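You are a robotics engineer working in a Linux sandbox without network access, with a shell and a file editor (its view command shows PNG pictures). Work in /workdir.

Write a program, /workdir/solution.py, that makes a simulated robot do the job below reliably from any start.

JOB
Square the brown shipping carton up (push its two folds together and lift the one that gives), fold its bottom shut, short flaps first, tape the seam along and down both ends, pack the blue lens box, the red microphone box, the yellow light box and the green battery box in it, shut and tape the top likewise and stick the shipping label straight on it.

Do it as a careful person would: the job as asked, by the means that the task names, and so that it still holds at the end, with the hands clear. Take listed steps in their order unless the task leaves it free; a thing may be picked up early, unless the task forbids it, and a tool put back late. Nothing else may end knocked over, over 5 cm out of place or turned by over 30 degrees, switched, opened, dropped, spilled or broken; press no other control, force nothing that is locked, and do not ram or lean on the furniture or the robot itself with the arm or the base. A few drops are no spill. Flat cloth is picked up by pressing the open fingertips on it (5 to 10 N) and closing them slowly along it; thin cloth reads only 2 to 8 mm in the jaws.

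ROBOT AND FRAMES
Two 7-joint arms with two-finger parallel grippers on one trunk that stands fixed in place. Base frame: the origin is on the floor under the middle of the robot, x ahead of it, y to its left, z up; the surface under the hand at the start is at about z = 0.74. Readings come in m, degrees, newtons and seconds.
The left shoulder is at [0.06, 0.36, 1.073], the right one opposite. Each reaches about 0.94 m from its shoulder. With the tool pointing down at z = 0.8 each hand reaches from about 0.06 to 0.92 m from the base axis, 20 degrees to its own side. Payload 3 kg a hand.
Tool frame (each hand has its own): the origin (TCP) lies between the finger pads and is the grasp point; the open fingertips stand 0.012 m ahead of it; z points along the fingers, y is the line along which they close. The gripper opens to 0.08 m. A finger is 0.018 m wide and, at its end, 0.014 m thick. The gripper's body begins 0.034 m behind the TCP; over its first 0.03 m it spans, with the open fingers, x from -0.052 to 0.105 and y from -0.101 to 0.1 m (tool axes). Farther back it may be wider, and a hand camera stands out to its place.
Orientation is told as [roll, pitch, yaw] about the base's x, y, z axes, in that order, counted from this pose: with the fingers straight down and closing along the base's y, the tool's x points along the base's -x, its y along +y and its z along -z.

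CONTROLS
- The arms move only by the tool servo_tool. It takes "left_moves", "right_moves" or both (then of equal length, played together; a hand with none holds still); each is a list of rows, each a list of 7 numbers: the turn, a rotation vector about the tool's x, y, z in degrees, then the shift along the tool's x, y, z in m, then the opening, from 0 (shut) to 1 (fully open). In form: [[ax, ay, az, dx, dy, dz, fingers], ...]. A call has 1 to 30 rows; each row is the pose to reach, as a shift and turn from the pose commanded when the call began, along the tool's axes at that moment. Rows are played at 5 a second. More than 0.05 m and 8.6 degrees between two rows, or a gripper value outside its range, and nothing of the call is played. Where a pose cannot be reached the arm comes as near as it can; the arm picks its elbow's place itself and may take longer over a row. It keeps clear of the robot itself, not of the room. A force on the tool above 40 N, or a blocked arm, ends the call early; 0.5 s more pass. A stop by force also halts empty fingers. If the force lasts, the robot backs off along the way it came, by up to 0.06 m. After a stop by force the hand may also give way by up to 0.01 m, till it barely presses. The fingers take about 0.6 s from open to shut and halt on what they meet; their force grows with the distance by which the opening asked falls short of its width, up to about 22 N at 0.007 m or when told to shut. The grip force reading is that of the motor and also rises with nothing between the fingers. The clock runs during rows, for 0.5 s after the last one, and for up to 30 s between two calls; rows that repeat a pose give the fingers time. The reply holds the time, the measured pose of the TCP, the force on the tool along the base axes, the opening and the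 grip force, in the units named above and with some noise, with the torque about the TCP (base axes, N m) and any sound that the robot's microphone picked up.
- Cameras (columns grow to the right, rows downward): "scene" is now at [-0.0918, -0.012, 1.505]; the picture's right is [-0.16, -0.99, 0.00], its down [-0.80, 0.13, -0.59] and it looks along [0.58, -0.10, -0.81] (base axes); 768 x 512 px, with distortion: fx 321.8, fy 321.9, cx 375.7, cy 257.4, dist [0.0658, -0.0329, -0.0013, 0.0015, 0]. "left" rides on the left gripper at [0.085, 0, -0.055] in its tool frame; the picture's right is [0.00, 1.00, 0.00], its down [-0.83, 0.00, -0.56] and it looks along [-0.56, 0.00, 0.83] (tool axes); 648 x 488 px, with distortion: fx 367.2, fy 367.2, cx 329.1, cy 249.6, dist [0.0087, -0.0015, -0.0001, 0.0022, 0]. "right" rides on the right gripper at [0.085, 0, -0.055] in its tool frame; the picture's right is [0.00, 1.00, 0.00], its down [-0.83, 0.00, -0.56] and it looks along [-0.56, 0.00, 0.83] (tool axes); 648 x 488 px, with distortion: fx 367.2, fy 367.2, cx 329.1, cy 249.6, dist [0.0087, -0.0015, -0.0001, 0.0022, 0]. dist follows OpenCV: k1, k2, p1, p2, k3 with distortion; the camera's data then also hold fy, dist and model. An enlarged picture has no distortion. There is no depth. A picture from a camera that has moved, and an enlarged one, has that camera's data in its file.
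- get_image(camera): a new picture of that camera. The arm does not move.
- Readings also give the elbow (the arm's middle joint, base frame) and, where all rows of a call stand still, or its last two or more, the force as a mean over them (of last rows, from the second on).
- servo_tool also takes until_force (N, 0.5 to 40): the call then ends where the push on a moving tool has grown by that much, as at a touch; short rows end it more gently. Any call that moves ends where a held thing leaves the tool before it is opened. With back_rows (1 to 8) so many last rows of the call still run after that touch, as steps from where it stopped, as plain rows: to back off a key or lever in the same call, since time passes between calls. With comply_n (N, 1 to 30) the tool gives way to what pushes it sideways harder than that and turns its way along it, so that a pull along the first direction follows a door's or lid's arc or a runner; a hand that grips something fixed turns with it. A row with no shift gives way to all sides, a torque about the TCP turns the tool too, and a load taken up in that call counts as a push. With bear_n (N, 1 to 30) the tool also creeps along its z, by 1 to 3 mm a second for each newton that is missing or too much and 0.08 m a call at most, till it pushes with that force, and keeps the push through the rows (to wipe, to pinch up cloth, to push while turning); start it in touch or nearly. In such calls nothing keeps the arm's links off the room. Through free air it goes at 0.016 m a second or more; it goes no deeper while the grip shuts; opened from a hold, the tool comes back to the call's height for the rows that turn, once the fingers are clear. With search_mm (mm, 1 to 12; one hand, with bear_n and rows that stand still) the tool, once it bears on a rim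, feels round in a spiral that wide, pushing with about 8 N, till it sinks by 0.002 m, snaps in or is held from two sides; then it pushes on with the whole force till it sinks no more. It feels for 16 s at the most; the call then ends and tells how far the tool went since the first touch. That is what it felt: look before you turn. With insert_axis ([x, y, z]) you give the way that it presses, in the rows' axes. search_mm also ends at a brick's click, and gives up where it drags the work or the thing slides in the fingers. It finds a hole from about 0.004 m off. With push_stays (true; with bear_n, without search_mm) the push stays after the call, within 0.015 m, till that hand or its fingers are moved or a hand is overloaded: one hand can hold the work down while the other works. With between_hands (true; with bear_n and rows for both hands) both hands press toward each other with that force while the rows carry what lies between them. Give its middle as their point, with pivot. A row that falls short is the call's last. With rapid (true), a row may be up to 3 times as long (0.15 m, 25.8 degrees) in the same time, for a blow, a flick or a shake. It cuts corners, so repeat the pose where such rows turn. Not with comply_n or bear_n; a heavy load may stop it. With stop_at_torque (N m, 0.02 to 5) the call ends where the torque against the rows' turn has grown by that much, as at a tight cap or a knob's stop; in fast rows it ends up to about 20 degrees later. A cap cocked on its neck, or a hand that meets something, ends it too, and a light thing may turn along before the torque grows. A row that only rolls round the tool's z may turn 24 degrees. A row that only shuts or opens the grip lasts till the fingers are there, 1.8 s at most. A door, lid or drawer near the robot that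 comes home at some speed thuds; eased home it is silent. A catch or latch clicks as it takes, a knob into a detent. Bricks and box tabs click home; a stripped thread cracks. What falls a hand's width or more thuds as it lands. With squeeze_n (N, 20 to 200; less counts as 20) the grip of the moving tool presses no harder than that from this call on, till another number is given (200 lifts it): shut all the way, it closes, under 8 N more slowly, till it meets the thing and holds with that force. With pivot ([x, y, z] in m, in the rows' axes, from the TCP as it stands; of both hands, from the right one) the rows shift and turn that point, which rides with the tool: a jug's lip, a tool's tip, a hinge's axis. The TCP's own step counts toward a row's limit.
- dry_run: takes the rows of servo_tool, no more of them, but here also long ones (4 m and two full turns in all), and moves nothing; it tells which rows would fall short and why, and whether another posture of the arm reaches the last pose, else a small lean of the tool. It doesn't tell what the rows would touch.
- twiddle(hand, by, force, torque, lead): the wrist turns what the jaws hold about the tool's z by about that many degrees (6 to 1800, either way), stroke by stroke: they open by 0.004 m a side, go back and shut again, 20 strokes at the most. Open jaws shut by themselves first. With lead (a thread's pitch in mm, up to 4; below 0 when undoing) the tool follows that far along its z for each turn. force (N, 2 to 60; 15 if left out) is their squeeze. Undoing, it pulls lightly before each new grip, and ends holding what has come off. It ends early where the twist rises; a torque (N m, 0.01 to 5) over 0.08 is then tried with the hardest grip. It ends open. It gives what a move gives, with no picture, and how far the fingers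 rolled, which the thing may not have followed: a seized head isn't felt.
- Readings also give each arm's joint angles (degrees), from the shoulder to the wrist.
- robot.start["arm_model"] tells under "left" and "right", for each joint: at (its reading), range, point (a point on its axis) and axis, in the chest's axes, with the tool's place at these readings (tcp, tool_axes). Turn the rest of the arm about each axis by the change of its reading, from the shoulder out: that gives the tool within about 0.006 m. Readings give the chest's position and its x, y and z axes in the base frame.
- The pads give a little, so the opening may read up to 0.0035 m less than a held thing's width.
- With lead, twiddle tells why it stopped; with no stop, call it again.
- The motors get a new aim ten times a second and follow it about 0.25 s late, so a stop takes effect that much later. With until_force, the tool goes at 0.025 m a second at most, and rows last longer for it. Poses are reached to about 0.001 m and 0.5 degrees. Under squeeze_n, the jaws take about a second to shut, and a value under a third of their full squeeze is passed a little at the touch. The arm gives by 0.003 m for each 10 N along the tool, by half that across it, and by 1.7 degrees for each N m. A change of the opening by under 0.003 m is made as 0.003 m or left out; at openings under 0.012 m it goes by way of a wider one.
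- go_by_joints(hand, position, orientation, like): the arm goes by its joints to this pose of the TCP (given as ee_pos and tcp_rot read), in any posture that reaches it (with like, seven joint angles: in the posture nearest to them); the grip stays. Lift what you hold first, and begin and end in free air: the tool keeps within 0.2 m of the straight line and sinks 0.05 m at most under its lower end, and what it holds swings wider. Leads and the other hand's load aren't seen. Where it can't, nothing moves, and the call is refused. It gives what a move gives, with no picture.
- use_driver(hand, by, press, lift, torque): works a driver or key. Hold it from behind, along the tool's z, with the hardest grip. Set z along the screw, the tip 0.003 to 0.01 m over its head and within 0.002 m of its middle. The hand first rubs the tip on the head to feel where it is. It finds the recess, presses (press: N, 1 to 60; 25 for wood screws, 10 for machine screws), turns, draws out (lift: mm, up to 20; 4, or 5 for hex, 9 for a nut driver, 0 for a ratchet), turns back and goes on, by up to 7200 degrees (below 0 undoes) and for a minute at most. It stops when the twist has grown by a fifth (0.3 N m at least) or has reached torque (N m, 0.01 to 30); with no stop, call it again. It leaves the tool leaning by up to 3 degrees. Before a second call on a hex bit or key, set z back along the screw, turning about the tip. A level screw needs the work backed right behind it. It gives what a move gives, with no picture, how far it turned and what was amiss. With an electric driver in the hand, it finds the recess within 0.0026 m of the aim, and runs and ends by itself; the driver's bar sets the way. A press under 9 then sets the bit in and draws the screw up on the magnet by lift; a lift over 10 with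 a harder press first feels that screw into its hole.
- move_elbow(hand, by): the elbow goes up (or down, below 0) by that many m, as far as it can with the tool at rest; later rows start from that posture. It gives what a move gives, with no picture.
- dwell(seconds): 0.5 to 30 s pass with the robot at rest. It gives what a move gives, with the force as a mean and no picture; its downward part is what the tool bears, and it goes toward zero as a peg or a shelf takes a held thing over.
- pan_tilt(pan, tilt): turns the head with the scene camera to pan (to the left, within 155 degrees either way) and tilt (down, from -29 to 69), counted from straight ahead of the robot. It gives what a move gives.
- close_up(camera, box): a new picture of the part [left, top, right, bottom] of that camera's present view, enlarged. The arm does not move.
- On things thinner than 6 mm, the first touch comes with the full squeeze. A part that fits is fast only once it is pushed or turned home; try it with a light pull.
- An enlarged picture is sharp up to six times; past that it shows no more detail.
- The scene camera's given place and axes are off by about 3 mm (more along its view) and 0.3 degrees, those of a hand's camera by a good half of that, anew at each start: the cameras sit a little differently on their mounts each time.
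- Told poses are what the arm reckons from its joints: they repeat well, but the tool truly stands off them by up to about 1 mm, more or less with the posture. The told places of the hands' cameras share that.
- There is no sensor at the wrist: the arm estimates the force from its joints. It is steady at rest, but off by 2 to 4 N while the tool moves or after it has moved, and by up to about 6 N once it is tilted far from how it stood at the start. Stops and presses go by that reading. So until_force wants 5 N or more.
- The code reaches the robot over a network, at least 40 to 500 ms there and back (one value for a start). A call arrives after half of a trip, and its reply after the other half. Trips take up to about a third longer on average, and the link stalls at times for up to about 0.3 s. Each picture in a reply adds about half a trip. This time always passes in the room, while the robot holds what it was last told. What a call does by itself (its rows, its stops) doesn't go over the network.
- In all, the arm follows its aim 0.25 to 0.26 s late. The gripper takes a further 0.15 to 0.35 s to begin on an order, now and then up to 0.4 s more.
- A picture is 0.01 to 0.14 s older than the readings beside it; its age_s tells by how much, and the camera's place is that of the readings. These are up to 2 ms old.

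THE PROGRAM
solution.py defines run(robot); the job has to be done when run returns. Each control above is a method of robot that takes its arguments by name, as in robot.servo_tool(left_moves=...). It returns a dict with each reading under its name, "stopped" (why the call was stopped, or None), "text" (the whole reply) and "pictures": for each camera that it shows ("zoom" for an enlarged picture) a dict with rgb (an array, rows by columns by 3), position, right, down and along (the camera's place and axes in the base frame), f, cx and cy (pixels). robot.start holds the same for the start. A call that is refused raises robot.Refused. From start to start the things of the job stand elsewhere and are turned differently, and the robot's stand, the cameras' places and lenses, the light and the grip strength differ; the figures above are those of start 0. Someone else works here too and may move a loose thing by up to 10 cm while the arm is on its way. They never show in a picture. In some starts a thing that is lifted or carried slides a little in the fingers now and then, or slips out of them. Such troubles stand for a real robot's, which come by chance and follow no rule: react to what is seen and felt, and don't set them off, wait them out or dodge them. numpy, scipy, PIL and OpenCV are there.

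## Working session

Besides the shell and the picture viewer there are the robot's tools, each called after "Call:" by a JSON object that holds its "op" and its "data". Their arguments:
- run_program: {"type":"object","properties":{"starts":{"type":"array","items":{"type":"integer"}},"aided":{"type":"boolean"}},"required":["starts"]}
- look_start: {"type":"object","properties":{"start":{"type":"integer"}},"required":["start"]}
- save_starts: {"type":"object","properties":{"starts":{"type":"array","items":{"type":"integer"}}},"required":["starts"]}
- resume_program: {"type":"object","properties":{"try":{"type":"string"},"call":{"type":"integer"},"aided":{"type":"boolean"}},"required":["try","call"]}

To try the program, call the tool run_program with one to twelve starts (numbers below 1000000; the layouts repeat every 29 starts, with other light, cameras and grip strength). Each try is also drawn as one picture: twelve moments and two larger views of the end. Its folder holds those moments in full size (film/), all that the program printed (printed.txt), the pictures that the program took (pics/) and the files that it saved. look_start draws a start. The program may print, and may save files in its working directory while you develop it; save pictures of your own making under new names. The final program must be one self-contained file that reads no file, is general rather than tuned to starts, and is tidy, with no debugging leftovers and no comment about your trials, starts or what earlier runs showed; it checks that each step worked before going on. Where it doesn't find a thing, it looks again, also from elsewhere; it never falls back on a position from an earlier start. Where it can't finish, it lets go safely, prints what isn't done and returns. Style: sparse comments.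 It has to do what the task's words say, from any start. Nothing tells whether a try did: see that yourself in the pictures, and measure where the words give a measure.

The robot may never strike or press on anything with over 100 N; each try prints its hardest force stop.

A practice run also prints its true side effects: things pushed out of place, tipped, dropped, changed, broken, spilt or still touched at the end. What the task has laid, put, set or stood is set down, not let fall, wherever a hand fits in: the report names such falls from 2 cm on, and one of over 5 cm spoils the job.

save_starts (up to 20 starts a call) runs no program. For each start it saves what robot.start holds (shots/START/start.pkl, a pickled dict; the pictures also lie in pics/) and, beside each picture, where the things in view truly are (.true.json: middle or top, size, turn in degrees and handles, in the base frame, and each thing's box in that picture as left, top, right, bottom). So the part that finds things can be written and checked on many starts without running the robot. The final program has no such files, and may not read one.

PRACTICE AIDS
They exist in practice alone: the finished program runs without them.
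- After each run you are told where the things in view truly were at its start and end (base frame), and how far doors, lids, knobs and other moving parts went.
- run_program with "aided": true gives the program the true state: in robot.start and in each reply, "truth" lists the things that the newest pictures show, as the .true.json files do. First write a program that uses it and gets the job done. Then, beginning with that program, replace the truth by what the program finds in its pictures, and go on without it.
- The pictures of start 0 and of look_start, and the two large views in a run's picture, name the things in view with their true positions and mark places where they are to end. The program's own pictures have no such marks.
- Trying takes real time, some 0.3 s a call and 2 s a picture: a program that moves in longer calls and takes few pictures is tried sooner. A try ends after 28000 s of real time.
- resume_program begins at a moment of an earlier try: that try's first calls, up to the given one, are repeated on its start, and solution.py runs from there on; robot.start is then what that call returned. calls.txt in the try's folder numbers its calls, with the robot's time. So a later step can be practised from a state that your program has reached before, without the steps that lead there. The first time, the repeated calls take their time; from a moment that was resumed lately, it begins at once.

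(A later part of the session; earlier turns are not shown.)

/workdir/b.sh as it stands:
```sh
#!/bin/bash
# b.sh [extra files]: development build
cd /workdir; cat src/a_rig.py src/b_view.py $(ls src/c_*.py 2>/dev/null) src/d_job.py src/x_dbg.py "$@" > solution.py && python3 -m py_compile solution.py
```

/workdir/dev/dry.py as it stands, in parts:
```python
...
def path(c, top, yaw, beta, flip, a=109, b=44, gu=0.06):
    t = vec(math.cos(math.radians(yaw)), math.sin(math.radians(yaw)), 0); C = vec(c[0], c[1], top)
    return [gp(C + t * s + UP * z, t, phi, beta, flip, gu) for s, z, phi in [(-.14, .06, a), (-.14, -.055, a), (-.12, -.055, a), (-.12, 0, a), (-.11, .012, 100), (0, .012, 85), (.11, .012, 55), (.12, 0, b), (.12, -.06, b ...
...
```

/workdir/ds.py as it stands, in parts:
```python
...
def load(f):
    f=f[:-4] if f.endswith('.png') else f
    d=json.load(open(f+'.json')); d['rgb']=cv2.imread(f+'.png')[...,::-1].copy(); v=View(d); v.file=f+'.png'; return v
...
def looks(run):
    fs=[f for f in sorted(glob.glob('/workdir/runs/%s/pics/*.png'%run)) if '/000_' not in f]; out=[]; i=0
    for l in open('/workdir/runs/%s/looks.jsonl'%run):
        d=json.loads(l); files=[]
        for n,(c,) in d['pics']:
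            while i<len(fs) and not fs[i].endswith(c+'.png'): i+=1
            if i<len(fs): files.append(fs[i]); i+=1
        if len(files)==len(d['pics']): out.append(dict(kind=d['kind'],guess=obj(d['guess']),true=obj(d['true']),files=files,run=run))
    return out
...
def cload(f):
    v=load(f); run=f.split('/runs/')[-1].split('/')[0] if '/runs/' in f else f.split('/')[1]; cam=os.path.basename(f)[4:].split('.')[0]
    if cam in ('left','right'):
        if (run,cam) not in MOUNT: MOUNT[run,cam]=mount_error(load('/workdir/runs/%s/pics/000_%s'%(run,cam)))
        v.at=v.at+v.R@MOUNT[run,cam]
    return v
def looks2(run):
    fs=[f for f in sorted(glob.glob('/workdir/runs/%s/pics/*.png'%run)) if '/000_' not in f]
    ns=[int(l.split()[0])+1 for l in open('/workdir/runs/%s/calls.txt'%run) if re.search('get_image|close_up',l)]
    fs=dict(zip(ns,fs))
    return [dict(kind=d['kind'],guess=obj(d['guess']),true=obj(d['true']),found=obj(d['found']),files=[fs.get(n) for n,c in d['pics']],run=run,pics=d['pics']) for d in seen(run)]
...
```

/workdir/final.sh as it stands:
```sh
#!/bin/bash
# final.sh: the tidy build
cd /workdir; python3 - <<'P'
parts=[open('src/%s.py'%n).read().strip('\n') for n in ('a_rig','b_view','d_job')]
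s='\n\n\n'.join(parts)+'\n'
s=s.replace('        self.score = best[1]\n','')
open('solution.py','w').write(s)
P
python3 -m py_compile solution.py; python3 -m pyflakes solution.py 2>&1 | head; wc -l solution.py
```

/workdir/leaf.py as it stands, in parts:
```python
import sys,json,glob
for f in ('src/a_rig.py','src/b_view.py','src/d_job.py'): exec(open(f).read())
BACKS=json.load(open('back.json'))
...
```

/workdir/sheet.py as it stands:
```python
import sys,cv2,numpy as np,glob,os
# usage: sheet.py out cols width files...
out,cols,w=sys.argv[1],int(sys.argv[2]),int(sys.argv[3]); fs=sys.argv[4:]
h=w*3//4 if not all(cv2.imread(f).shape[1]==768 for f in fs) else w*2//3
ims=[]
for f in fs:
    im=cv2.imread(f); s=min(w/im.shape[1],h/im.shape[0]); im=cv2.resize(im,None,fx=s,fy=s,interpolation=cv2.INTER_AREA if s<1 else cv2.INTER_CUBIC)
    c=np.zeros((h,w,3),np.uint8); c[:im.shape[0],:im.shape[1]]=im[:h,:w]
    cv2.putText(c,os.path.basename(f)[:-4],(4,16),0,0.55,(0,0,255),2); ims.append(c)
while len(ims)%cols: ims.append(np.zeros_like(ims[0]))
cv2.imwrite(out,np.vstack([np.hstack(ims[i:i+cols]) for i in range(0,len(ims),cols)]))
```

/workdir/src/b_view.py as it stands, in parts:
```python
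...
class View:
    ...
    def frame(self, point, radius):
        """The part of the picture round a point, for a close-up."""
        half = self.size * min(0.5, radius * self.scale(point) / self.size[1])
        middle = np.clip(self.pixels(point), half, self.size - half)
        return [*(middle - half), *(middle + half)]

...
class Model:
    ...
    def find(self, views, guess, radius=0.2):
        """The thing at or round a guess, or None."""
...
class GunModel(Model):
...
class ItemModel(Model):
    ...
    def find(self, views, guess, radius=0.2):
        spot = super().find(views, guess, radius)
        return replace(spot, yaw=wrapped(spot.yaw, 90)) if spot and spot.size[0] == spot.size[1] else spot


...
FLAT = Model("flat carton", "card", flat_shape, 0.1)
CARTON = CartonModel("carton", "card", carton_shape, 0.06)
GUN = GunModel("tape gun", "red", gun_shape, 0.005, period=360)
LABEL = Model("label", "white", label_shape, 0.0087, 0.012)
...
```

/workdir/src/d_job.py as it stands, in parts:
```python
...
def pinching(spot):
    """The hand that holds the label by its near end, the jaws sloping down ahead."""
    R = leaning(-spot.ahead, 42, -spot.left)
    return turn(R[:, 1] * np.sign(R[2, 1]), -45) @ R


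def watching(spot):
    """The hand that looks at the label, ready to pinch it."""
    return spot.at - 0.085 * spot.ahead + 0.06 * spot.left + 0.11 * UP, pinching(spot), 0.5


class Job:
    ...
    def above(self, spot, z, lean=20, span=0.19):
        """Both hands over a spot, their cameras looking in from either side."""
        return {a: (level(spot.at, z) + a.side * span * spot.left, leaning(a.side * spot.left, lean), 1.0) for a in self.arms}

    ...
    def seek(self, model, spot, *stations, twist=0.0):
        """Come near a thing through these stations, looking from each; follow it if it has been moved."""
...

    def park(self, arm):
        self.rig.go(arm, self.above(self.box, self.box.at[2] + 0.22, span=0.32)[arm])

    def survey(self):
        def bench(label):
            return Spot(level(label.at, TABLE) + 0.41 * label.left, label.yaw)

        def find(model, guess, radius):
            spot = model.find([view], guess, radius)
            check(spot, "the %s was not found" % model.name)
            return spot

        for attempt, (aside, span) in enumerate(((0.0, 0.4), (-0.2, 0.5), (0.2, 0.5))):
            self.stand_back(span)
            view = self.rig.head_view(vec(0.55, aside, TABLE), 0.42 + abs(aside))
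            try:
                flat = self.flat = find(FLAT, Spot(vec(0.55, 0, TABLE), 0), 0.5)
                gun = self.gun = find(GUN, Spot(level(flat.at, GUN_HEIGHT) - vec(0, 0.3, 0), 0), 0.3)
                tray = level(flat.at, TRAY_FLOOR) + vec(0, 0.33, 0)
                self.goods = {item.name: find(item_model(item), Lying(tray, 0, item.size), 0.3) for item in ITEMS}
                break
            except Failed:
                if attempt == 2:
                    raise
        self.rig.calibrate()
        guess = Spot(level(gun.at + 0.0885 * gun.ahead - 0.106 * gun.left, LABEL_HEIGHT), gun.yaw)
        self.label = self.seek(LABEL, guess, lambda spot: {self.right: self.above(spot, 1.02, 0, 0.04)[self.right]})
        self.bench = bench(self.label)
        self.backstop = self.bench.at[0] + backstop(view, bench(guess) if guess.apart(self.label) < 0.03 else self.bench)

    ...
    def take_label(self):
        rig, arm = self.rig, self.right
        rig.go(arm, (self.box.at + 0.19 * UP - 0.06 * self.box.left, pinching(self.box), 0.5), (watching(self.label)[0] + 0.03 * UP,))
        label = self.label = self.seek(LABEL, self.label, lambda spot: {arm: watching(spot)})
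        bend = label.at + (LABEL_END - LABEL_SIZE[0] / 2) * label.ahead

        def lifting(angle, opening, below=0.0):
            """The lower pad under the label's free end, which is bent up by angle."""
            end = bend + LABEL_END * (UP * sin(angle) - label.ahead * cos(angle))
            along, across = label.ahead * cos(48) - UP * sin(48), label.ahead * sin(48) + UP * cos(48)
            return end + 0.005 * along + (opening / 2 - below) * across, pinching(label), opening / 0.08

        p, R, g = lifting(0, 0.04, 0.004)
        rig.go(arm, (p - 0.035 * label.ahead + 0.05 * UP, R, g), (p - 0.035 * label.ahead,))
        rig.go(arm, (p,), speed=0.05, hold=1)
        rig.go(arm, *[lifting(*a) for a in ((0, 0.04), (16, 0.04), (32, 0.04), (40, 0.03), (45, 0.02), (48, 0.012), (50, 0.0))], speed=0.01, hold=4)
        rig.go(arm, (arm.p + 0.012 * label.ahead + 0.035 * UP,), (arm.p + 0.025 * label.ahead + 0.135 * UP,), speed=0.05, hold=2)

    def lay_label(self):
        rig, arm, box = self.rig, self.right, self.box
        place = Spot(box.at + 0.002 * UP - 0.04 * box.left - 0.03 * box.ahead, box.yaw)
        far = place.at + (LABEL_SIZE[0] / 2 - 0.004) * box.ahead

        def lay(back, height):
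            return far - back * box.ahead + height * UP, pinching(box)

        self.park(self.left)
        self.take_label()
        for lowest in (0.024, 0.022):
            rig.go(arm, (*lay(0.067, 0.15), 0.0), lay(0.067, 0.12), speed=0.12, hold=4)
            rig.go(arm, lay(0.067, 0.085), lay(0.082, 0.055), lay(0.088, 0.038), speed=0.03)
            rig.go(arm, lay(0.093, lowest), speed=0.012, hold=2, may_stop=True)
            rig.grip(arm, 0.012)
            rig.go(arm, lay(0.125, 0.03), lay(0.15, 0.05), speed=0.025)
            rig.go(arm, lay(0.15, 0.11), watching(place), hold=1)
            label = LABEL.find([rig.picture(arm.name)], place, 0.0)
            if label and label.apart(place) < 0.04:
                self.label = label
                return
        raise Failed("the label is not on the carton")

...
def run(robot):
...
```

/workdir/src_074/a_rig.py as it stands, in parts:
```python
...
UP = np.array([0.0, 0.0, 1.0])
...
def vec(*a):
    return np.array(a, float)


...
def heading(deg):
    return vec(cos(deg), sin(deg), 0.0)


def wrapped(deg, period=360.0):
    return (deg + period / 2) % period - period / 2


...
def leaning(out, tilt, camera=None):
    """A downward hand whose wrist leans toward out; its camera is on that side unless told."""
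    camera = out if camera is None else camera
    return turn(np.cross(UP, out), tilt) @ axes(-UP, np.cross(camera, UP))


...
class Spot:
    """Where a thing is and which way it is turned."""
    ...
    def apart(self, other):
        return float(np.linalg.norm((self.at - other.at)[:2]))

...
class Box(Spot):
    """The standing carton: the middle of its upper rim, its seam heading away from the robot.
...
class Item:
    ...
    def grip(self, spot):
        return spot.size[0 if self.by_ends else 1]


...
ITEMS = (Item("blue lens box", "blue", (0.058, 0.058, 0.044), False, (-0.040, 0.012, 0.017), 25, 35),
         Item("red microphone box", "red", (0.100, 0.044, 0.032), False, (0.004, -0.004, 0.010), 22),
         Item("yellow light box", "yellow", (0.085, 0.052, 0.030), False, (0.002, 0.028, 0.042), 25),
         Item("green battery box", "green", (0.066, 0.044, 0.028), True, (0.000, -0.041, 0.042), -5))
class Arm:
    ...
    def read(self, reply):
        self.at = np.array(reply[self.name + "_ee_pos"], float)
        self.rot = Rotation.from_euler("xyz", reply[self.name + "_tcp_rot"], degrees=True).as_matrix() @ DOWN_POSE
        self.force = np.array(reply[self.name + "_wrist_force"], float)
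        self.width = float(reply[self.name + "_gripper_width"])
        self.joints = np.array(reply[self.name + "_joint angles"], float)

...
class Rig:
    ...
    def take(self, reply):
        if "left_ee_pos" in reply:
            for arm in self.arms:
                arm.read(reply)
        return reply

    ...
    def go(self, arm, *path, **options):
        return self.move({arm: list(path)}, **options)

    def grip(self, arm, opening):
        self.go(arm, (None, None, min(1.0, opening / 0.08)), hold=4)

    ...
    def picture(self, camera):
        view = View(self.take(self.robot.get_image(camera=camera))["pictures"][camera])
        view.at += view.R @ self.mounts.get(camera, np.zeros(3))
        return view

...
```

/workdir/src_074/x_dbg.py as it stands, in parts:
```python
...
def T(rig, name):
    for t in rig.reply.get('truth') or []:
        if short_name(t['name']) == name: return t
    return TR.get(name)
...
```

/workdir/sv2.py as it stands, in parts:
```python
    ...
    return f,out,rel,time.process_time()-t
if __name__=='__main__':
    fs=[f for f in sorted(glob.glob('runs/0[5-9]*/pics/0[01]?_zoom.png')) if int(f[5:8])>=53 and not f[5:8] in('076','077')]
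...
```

```bash
cd /workdir && sed -n 50,70p ds.py; cat > st.py <<'E'
from ds import *
from multiprocessing import Pool
import collections
def mk(d):
    if d is None: return None
    return (Box if 'flaps' in d else Lying if 'size' in d else Spot)(**{k:(np.array(v) if k=='at' else tuple(v) if k in('flaps','size') else v) for k,v in d.items()})
M={m.name:m for m in (FLAT,CARTON,GUN,LABEL,*map(item_model,ITEMS))}
def job(run):
    fs=[f for f in sorted(glob.glob('/workdir/runs/%s/pics/*.png'%run)) if '/000_' not in f]
    ns=[int(l.split()[0])+1 for l in open('/workdir/runs/%s/calls.txt'%run) if re.search('get_image|close_up',l)]
    F=dict(zip(ns,fs)); rng=np.random.default_rng(int(run[-3:])); out=[]
    for k,l in enumerate(open('/workdir/runs/%s/looks.jsonl'%run)):
        d=json.loads(l)
        if d['found'] is None or d['pics'][0][1]==['zoom']: continue
        vs=[cload(F[n]) for n,_ in d['pics']]; f,g=mk(d['found']),mk(d['guess']); m=M[d['kind']]
        for _ in range(2):
            gg=replace(g,at=f.at+heading(rng.uniform(0,360))*rng.uniform(.03,.1),yaw=f.yaw+rng.uniform(-20,20))
            r=m.find(vs,gg)
            e=None if r is None else (r.apart(f),abs(wrapped(r.yaw-f.yaw,90 if 'lens' in m.name else m.period)))
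            res='none' if r is None else 'ok' if e[0]<.004 and e[1]<3 else 'WRONG' if r.apart(gg)<=.03 and abs(r.yaw-gg.yaw)<=15 else 'off'
            out.append((m.name,res,run,k,e,m.score,d['score']))
    return out
if __name__=='__main__':
    R=sum(Pool(2).map(job,sys.argv[1:]),[])
    for n in M: print(n,dict(collections.Counter(r[1] for r in R if r[0]==n)),'min nominal score %.2f'%min(r[6] for r in R if r[0]==n))
    for r in R:
        if r[1] in('WRONG','off'): print(r[0],r[1],r[2],r[3],'%.3f %.0f s%.2f'%(*r[4],r[5]))
E
time python3 st.py 074_start{116,117,120,122,124,133,136,138} 2>&1 | head -50
```

```text
    ns=[int(l.split()[0])+1 for l in open('/workdir/runs/%s/calls.txt'%run) if re.search('get_image|close_up',l)]
    fs=dict(zip(ns,fs))
    return [dict(kind=d['kind'],guess=obj(d['guess']),true=obj(d['true']),found=obj(d['found']),files=[fs.get(n) for n,c in d['pics']],run=run,pics=d['pics']) for d in seen(run)]
MODELS={m.name:m for m in [FLAT,CARTON,GUN,LABEL]+[item_model(i) for i in ITEMS]}
flat carton {'ok': 32} min nominal score 0.92
carton {'ok': 200} min nominal score 0.84
tape gun {'ok': 64} min nominal score 0.80
label {'ok': 32, 'none': 32} min nominal score 0.68
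blue lens box {'ok': 32} min nominal score 0.76
red microphone box {'ok': 36} min nominal score 0.86
yellow light box {'ok': 36} min nominal score 0.79
green battery box {'ok': 44} min nominal score 0.68
real	1m4.516s
user	2m5.082s
sys	0m0.601s
```

```bash
cd /workdir && cat > st2.py <<'E'
from st import *
for run in sys.argv[1:]:
    fs=[f for f in sorted(glob.glob('/workdir/runs/%s/pics/*.png'%run)) if '/000_' not in f]
    ns=[int(l.split()[0])+1 for l in open('/workdir/runs/%s/calls.txt'%run) if re.search('get_image|close_up',l)]
    F=dict(zip(ns,fs)); rng=np.random.default_rng(1); row=[]
    L=[d for d in map(json.loads,open('/workdir/runs/%s/looks.jsonl'%run)) if d['kind']=='label']
    z=[f for f in fs if 'zoom' in f][0]
    for d,vs in [(d,[cload(F[n]) for n,_ in d['pics']]) for d in L]+[(L[0],[cload(z)])]:
        f=mk(d['found']); s=''
        for dist in (.01,.02,.03,.05,.1):
            for a in range(0,360,120):
                r=LABEL.find(vs,replace(f,at=f.at+heading(a+rng.uniform(0,120))*dist,yaw=f.yaw+rng.uniform(-10,10)))
                s+='.' if r is None else 'o' if r.apart(f)<.008 else 'X'
            s+=' '
        row.append(s)
    print(run[-3:],'| '.join(row))
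E
python3 st2.py 074_start{116,117,120,122,124,133,136,138}
```

```text
116 ooo ooo ooo ooo ooo | ooo ooo ..o o.. ... | ooo ooo .oo ... ... | ooo ooo ooo ... ... | ooo ooo ooo ... ... 
117 ooo ooo ooo ooo ooo | ooo ooo ..o o.. ... | ooo oo. .o. ... ... | ooo ooo ooo ooo ooo | ooo ooo ooo ... ... 
120 ooo ooo ooo ooo ooo | ooo ooo .oo o.. ... | ooo ooo .oo ... ... | ooo ooo ooo o.o ... | XXX XXX XXX ... ... 
122 ooo ooo ooo ooo ooo | ooo ooo .oo ... ... | ooo ooo .oo ... ... | ooo ooo ooo o.. ... | XXX XXX XXX ... ..X 
124 ooo ooo ooo ooo ooo | ooo ooo ..o o.. ... | ooo oo. .o. ... ... | ooo ooo ooo ooo ooo | ooo ooo ooo ... ... 
133 ooo ooo ooo ooo ooo | ooo ooo ..o o.. ... | ooo ooo .oo ..o ... | ooo ooo ooo ooo ooo | XXX XXX XX. .X. ... 
136 ooo ooo ooo ooo ooo | ooo ooo ..o ... ... | ooo ooo .oo o.. ... | ooo ooo ooo ... ... | XXX XXX XX. .X. ... 
138 ooo ooo ooo ooo ooo | ooo ooo ..o o.. ... | ooo ooo .oo ... ... | ooo ooo ooo ooo ooo | ooo ooo ooo ... ... 
```

```bash
cd /workdir && python3 - <<'E'
p='src/d_job.py'; s=open(p).read()
s=s.replace('''        self.label = self.seek(LABEL, guess, lambda spot: {self.right: self.above(spot, 1.02, 0, 0.04)[self.right]})
        self.bench''','''        self.find_label(guess)
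        self.bench''')
s=s.replace('''    def park(self, arm):''','''    def find_label(self, guess):
        self.label = self.seek(LABEL, guess, lambda spot: {self.right: self.above(spot, 1.02, 0, 0.04)[self.right]})

    def park(self, arm):''')
s=s.replace('''        label = self.label = self.seek(LABEL, self.label, lambda spot: {arm: watching(spot)})
''','''        try:
            label = self.label = self.seek(LABEL, self.label, lambda spot: {arm: watching(spot)})
        except Failed:
            self.find_label(self.label)
            raise
''')
open(p,'w').write(s)
E
cat > seq.py <<'E'
"""seq.py RUNS: which looks a run took beyond the plain sequence"""
import glob,json,sys,difflib,os,cv2,numpy as np
def seq(run):
    fs=[f for f in sorted(glob.glob(f'runs/{run}/pics/*.png')) if '/000_' not in f]; out=[]
    for f in fs:
        d=json.load(open(f[:-4]+'.json')); c=os.path.basename(f)[4]
        out.append(c if c in 'sz' else '%s%d'%(c,round(d['position'][2]*25)))
    return fs,out
ref=seq('075_start302')[1]; ims=[]
for run in sys.argv[1:]:
    fs,s=seq(run)
    if len(s)==len(ref): continue
    print(run,[(t,i1,' '.join(ref[i1:i2]),' '.join(s[j1:j2]),os.path.basename(fs[min(j1,len(fs)-1)])[:3]) for t,i1,i2,j1,j2 in difflib.SequenceMatcher(None,ref,s,autojunk=False).get_opcodes() if t!='equal' and i2-i1!=j2-j1])
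E
python3 seq.py 075_start{301..312}
```

```text
075_start307 [('insert', 59, '', 'r26', '367')]
075_start308 [('insert', 38, '', 'l26 r26 l24 l23', '227')]
075_start309 [('insert', 6, '', 'r25 l25', '015'), ('delete', 7, 'l25 r25', '', '049'), ('insert', 33, '', 'l24 l23', '196')]
075_start310 [('insert', 0, '', 's z', '005')]
075_start312 [('insert', 0, '', 's z s z', '005')]
```

```bash
cd /workdir && mv seq.py sq.py && python3 - <<'E'
import glob,subprocess
g=lambda r:[f for f in sorted(glob.glob(f'runs/075_start{r}/pics/*.png')) if '/000_' not in f]
subprocess.run(['python3','sheet.py','/tmp/t.png','4','380']+g(307)[56:60]+[g(308)[i] for i in (36,37,38,40)]+g(309)[31:35])
E
sed -n '185,200p' runs/075_start308/calls.txt | tr '\n' ';'
```

```text
185 346.2 s servo_tool;186 347.7 s servo_tool;187 349.6 s servo_tool;188 350.4 s servo_tool;189 352.2 s servo_tool;190 355.6 s servo_tool;191 355.6 s get_image;192 355.8 s get_image;193 357.5 s servo_tool;194 360.7 s servo_tool;195 361.9 s servo_tool;196 362.0 s get_image;197 363.2 s servo_tool;198 363.3 s get_image;199 366.7 s servo_tool;200 368.7 s servo_tool;
```

View /tmp/t.png

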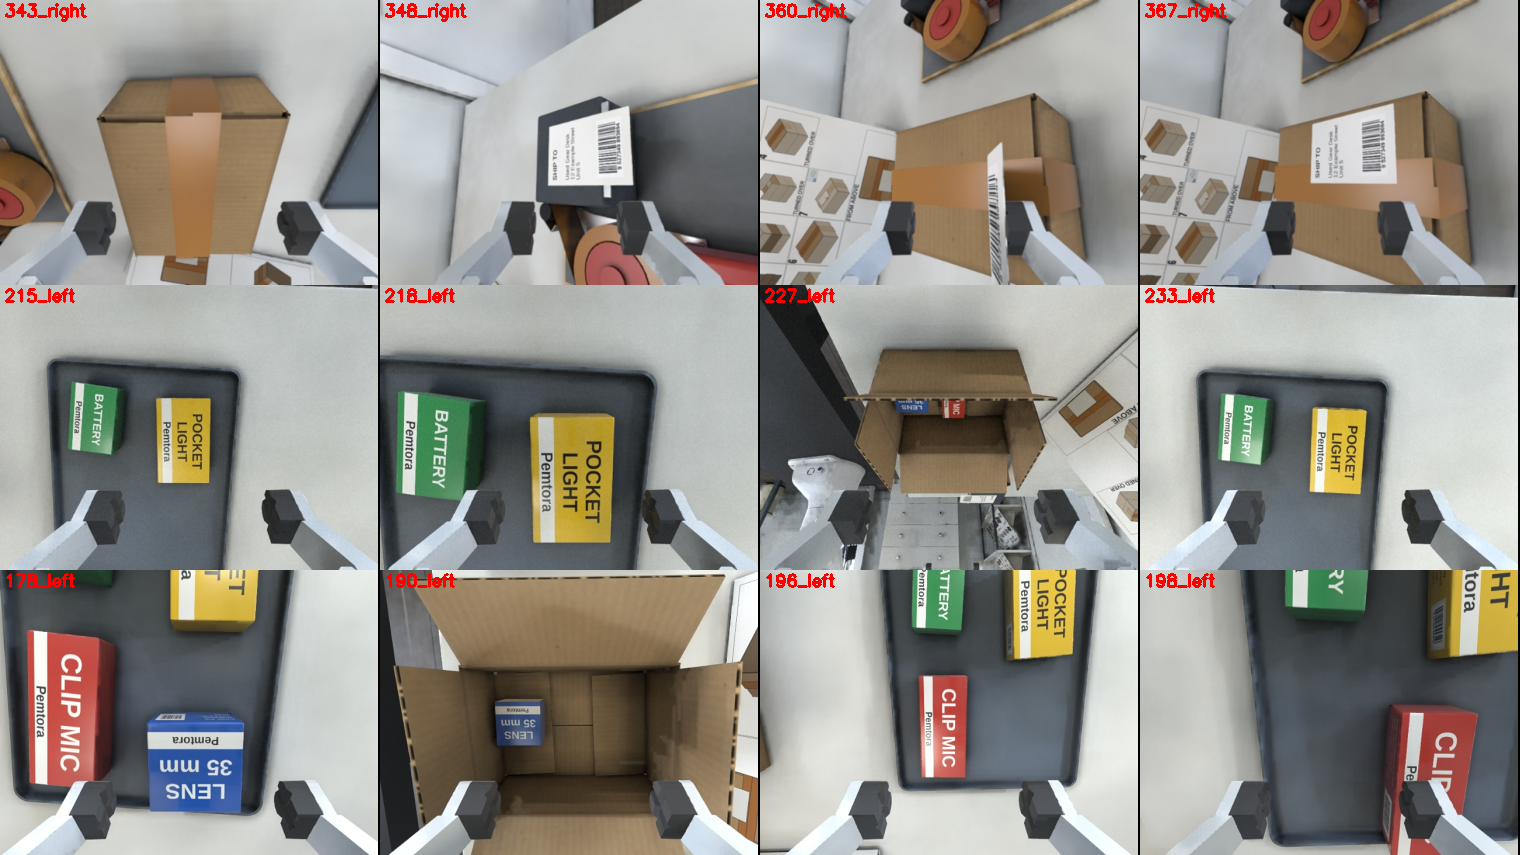

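```bash
cd /workdir
grep -n get_image runs/075_start307/calls.txt | tail -8 | tr '\n' ';'; sed -n '296,322p' runs/075_start307/calls.txt | awk '{printf "%s:%s:%s ", $1,$2,substr($4,1,3)}'; python3 - <<'E'
import json,glob
for n in ('348','360'):
    d=json.load(open(glob.glob(f'/workdir/runs/075_start307/pics/{n}_right.json')[0])); print(d['position'])
E
```

```text
293:293 600.0 s get_image;295:295 604.1 s get_image;298:298 610.8 s get_image;303:303 621.2 s get_image;314:314 653.3 s get_image;321:321 670.8 s get_image;333:333 694.7 s get_image;334:334 695.0 s get_image;296:607.3:ser 297:610.6:ser 298:610.8:get 299:614.0:ser 300:615.6:ser 301:619.9:ser 302:621.0:ser 303:621.2:get 304:622.9:ser 305:624.5:ser 306:630.2:ser 307:634.3:ser 308:639.4:ser 309:643.3:ser 310:645.8:ser 311:647.9:ser 312:651.4:ser 313:653.1:ser 314:653.3:get 315:656.5:ser 316:660.4:ser 317:662.9:ser 318:665.4:ser 319:669.0:ser 320:670.6:ser 321:670.8:get 322:672.1:ser [0.4534, -0.331, 1.0089]
[0.3617, 0.0419, 1.0286]
```

```bash
cd /workdir && cat > dev/i3.py <<'E'


def _run(robot):
    job = Job(robot); rig, arm = job.rig, job.right
    arm.g = 0.0
    yaw = min(np.arange(-6, 6, .1), key=lambda y: np.abs(pinching(Spot(UP, y)) - arm.rot).sum())
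    far = arm.p + 0.067 * heading(yaw) - 0.12 * UP
    box = job.box = Box(far - 0.002 * UP + 0.04 * heading(yaw + 90) - 0.023 * heading(yaw), yaw)
    def lay(back, height): return far - back * box.ahead + height * UP, pinching(box)
    t = far - 0.06 * box.ahead + 0.01 * UP
    rig.go(job.left, (box.at + 0.05 * box.ahead + 0.17 * box.left + 0.07 * UP, leaning(heading(yaw + 65), 35), 1.0), slack=0.05)
    def shot():
        v = rig.picture('left'); rig.take(robot.close_up(camera='left', box=[int(x) for x in v.frame(t, 0.06)]))
        l = T(rig, 'shipping label'); print('%s t%.1f' % (((vec(*l['centre']) - far) * 1000).round(), l['tilt']), end=' | ')
    shot()
    rig.go(arm, lay(0.067, 0.085), lay(0.082, 0.055), lay(0.088, 0.038), speed=0.03); shot()
    rig.go(arm, lay(0.093, 0.024), speed=0.012, hold=2, may_stop=True); shot()
    rig.grip(arm, 0.012); shot()
    for b, h in ((0.1, 0.0253), (0.108, 0.027), (0.116, 0.0283), (0.125, 0.03), (0.15, 0.05)):
        rig.go(arm, lay(b, h), speed=0.025); shot()
E
./b.sh dev/i3.py
```

```text
(no output)
```

Call:
{"op": "resume_program", "data": {"try": "075_start307", "call": 308, "aided": true}}

```text
start 307: the program ran to its end; ended at 666 s after 29 calls; force stops 0; side effects: none; picture: runs/078_start307/film.png
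truly, at the start (base frame, m): brown shipping carton middle [0.557, 0.113, 0.742], turned -99.0 degrees; blue lens box middle [0.612, 0.415, 0.766], turned -86.0 degrees; brown shipping carton inside top [0.513, 0.12, 0.823], turned -99.0 degrees; red microphone box middle [0.586, 0.327, 0.76], turned -2.0 degrees; yellow light box middle [0.479, 0.417, 0.759], turned 3.0 degrees; green battery box middle [0.462, 0.327, 0.758], turned -5.0 degrees; shipping label middle [0.603, -0.369, 0.825], turned -90.0 degrees; brown shipping carton back top flap middle [0.624, -0.059, 0.751], turned to 0.0 degrees (shut 90.0, open 0.0); red tape gun middle [0.542, -0.244, 0.779], turned 0.0 degrees; brown shipping carton back wall middle [0.533, -0.045, 0.751], turned to 178.0 degrees (shut 90.0, open 0.0); label feeder middle [0.629, -0.369, 0.787], turned -90.0 degrees; carton leaflet middle [0.897, 0.1, 0.873], turned -109.0 degrees; brown shipping carton front top flap middle [0.648, 0.099, 0.742], turned to 0.0 degrees (shut 90.0, open 0.0); shallow goods tray middle [0.534, 0.373, 0.747], turned -90.0 degrees; brown shipping carton left top flap middle [0.648, 0.129, 0.748], turned to 0.0 degrees (shut 90.0, open 0.0); packing tool board middle [0.543, -0.307, 0.745], turned -90.0 degrees
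truly, at the end (base frame, m): brown shipping carton middle [0.539, 0.124, 0.792], turned 0.0 degrees; shipping label middle [0.514, 0.002, 0.845], turned -90.0 degrees; brown shipping carton left top flap middle [0.469, 0.043, 0.839], turned to 89.8 degrees (shut 90.0, open 0.0); brown shipping carton left wall middle [0.428, 0.043, 0.792], turned to 88.8 degrees (shut 90.0, open 0.0); brown shipping carton back top flap middle [0.541, 0.001, 0.843], turned to 90.0 degrees (shut 90.0, open 0.0); brown shipping carton front top flap middle [0.538, 0.084, 0.843], turned to 90.1 degrees (shut 90.0, open 0.0); brown shipping carton back wall middle [0.541, -0.039, 0.792], turned to 91.2 degrees (shut 90.0, open 0.0); brown shipping carton right top flap middle [0.611, 0.042, 0.839], turned to 89.8 degrees (shut 90.0, open 0.0); brown shipping carton front bottom flap middle [0.538, 0.084, 0.742], turned to 90.0 degrees (shut 90.0, open 0.0); brown shipping carton right wall middle [0.652, 0.042, 0.792], turned to 88.8 degrees (shut 90.0, open 0.0); red tape gun middle [0.547, -0.246, 0.779], turned 0.0 degrees; carton leaflet middle [0.897, 0.1, 0.873], turned -109.0 degrees; packing tool board middle [0.544, -0.307, 0.745], turned -90.0 degrees; label feeder middle [0.629, -0.369, 0.787], turned -90.0 degrees
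truly, parts that move: brown shipping carton back top flap turns from 90 (shut) to 0 (open) degrees: 0 at the start, -83.7 to 90.3 on the way, 90 at the end; brown shipping carton back wall turns from 90 (shut) to 0 (open) degrees: 178 at the start, 45 to 178 on the way, 91.2 at the end; brown shipping carton front top flap turns from 90 (shut) to 0 (open) degrees: 0 at the start, -83.1 to 90.2 on the way, 90.1 at the end; brown shipping carton left top flap turns from 90 (shut) to 0 (open) degrees: 0 at the start, 0 to 111.2 on the way, 89.8 at the end; brown shipping carton left bottom flap turns from 90 (shut) to 0 (open) degrees: 0 at the start, 0 to 172 on the way, 89.7 at the end; brown shipping carton left wall turns from 90 (shut) to 0 (open) degrees: 2 at the start, 2 to 135 on the way, 88.8 at the end; brown shipping carton back bottom flap turns from 90 (shut) to 0 (open) degrees: 0 at the start, 0 to 90.4 on the way, 90 at the end; brown shipping carton front bottom flap turns from 90 (shut) to 0 (open) degrees: 0 at the start, 0 to 90.4 on the way, 90 at the end
[-38.   0.  77.] t58.0 | [-41.  -1.  21.] t20.0 | [-45.  -1.  14.] t0.0 | [-48.  -2.  12.] t1.0 | [-50.  -2.  11.] t11.0 | [-51.  -2.   8.] t8.0 | [-51.  -2.   0.] t0.0 | [-51.  -2.   0.] t0.0 | [-51.  -2.   0.] t0.0 |
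```

```bash
cd /workdir && cp final_075.py solution.py; python3 sheet.py /tmp/t.png 4 380 $(ls runs/078_start307/pics/*zoom.png | head -8)
```

```text
(no output)
```

View /tmp/t.png

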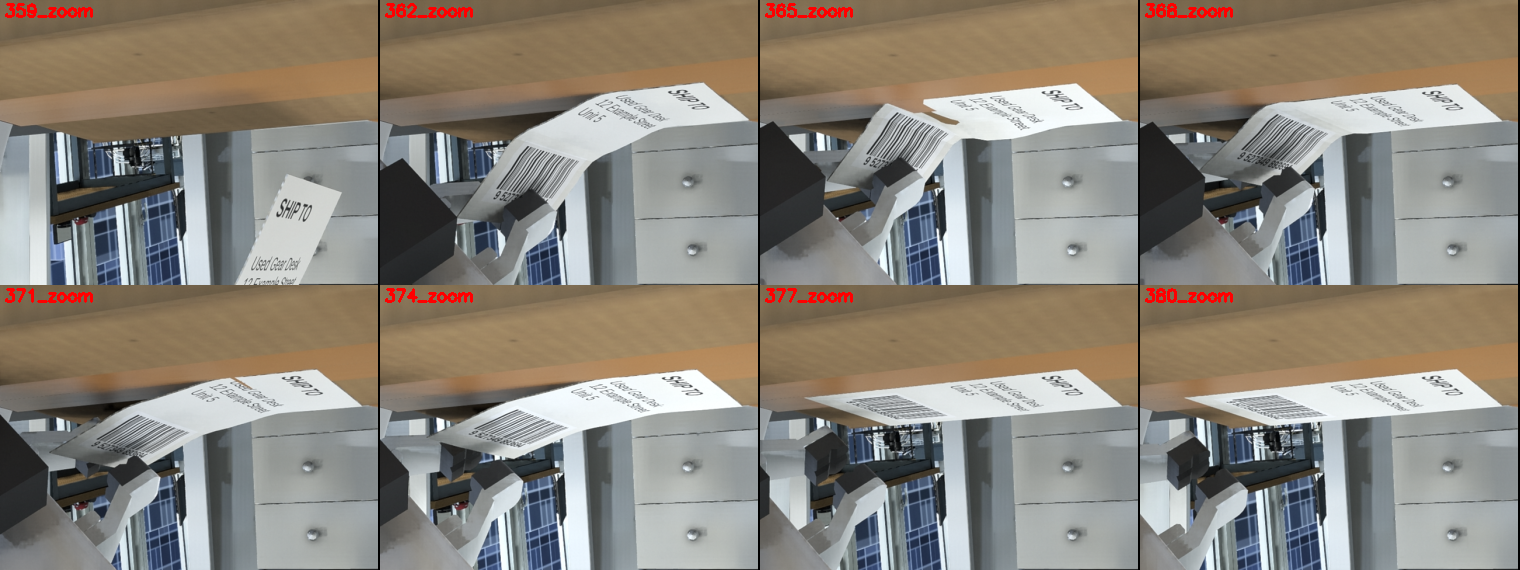

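```bash
cd /workdir && cat > dev/i4.py <<'E'


def _run(robot):
    job = Job(robot); rig, arm = job.rig, job.right
    arm.g = 0.0
    yaw = min(np.arange(-6, 6, .1), key=lambda y: np.abs(pinching(Spot(UP, y)) - arm.rot).sum())
    far = arm.p + 0.067 * heading(yaw) - 0.12 * UP
    box = job.box = Box(far - 0.002 * UP + 0.04 * heading(yaw + 90) - 0.023 * heading(yaw), yaw)
    def lay(back, height): return far - back * box.ahead + height * UP, pinching(box)
    def shot():
        l = T(rig, 'shipping label')
        if l: print('%s t%.1f' % (((vec(*l['centre']) - far) * 1000).round(), l['tilt']), end=' | ')
    rig.picture('right')
    rig.go(arm, lay(0.067, 0.085), lay(0.082, 0.055), lay(0.088, 0.038), speed=0.03); shot()
    rig.go(arm, lay(0.093, 0.024), speed=0.012, hold=HOLD, may_stop=True); shot()
    rig.grip(arm, 0.012); shot()
    rig.go(arm, lay(0.125, 0.03), lay(0.15, 0.05), speed=0.025); shot()
HOLD = 2
E
./b.sh dev/i4.py
```

```text
(no output)
```

Call:
{"op": "resume_program", "data": {"try": "075_start307", "call": 308, "aided": true}}

```text
start 307: the program ran to its end; ended at 655 s after 7 calls; force stops 0; side effects: none; picture: runs/079_start307/film.png
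truly, at the start (base frame, m): brown shipping carton middle [0.557, 0.113, 0.742], turned -99.0 degrees; blue lens box middle [0.612, 0.415, 0.766], turned -86.0 degrees; brown shipping carton inside top [0.513, 0.12, 0.823], turned -99.0 degrees; red microphone box middle [0.586, 0.327, 0.76], turned -2.0 degrees; yellow light box middle [0.479, 0.417, 0.759], turned 3.0 degrees; green battery box middle [0.462, 0.327, 0.758], turned -5.0 degrees; shipping label middle [0.603, -0.369, 0.825], turned -90.0 degrees; brown shipping carton back top flap middle [0.624, -0.059, 0.751], turned to 0.0 degrees (shut 90.0, open 0.0); red tape gun middle [0.542, -0.244, 0.779], turned 0.0 degrees; brown shipping carton back wall middle [0.533, -0.045, 0.751], turned to 178.0 degrees (shut 90.0, open 0.0); label feeder middle [0.629, -0.369, 0.787], turned -90.0 degrees; carton leaflet middle [0.897, 0.1, 0.873], turned -109.0 degrees; brown shipping carton front top flap middle [0.648, 0.099, 0.742], turned to 0.0 degrees (shut 90.0, open 0.0); shallow goods tray middle [0.534, 0.373, 0.747], turned -90.0 degrees; brown shipping carton left top flap middle [0.648, 0.129, 0.748], turned to 0.0 degrees (shut 90.0, open 0.0); packing tool board middle [0.543, -0.307, 0.745], turned -90.0 degrees
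truly, at the end (base frame, m): brown shipping carton middle [0.538, 0.124, 0.792], turned 0.0 degrees; shipping label middle [0.513, 0.003, 0.845], turned -90.0 degrees; brown shipping carton left top flap middle [0.468, 0.044, 0.839], turned to 89.9 degrees (shut 90.0, open 0.0); brown shipping carton left wall middle [0.427, 0.043, 0.792], turned to 88.8 degrees (shut 90.0, open 0.0); brown shipping carton back top flap middle [0.54, 0.001, 0.843], turned to 90.1 degrees (shut 90.0, open 0.0); brown shipping carton front top flap middle [0.538, 0.084, 0.843], turned to 90.1 degrees (shut 90.0, open 0.0); brown shipping carton back wall middle [0.54, -0.039, 0.792], turned to 91.2 degrees (shut 90.0, open 0.0); brown shipping carton right top flap middle [0.61, 0.041, 0.839], turned to 89.9 degrees (shut 90.0, open 0.0); brown shipping carton front bottom flap middle [0.538, 0.084, 0.742], turned to 90.0 degrees (shut 90.0, open 0.0); brown shipping carton right wall middle [0.651, 0.042, 0.792], turned to 88.8 degrees (shut 90.0, open 0.0); red tape gun middle [0.547, -0.246, 0.779], turned 0.0 degrees; shallow goods tray middle [0.534, 0.373, 0.747], turned -90.0 degrees; packing tool board middle [0.544, -0.307, 0.745], turned -90.0 degrees; label feeder middle [0.629, -0.369, 0.787], turned -90.0 degrees
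truly, parts that move: brown shipping carton back top flap turns from 90 (shut) to 0 (open) degrees: 0 at the start, 0 to 90.1 on the way, 90.1 at the end; brown shipping carton back wall turns from 90 (shut) to 0 (open) degrees: 178 at the start, 91.2 to 178 on the way, 91.2 at the end; brown shipping carton front top flap turns from 90 (shut) to 0 (open) degrees: 0 at the start, 0 to 90.2 on the way, 90.1 at the end; brown shipping carton left top flap turns from 90 (shut) to 0 (open) degrees: 0 at the start, 0 to 89.9 on the way, 89.9 at the end; brown shipping carton right top flap turns from 90 (shut) to 0 (open) degrees: 89.9 at the start, 89.9 to 89.9 on the way, 89.9 at the end; brown shipping carton left wall turns from 90 (shut) to 0 (open) degrees: 88.8 at the start, 88.8 to 88.8 on the way, 88.8 at the end; brown shipping carton right wall turns from 90 (shut) to 0 (open) degrees: 88.8 at the start, 88.8 to 88.8 on the way, 88.8 at the end; brown shipping carton front bottom flap turns from 90 (shut) to 0 (open) degrees: 90 at the start, 90 to 90 on the way, 90 at the end
[-42.  -1.  21.] t19.0 | [-45.  -1.  14.] t1.0 | [-47.  -1.  12.] t1.0 | [-52.  -1.   0.] t0.0 |
```

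```bash
cd /workdir && python3 - <<'E'
p='src/d_job.py'; s=open(p).read()
s=s.replace("for lowest in (0.024, 0.022):","for lowest in (0.024, 0.023, 0.023, 0.022):").replace("speed=0.012, hold=2, may_stop=True)\n            rig.grip(arm, 0.012)","speed=0.012, hold=5, may_stop=True)\n            rig.grip(arm, 0.012)")
open(p,'w').write(s)
E
./final.sh; diff final_075.py solution.py | grep -c '^[<>]'; cp solution.py final_080.py
```

```text
python3.13: No module named pyflakes
1236 solution.py
24
```

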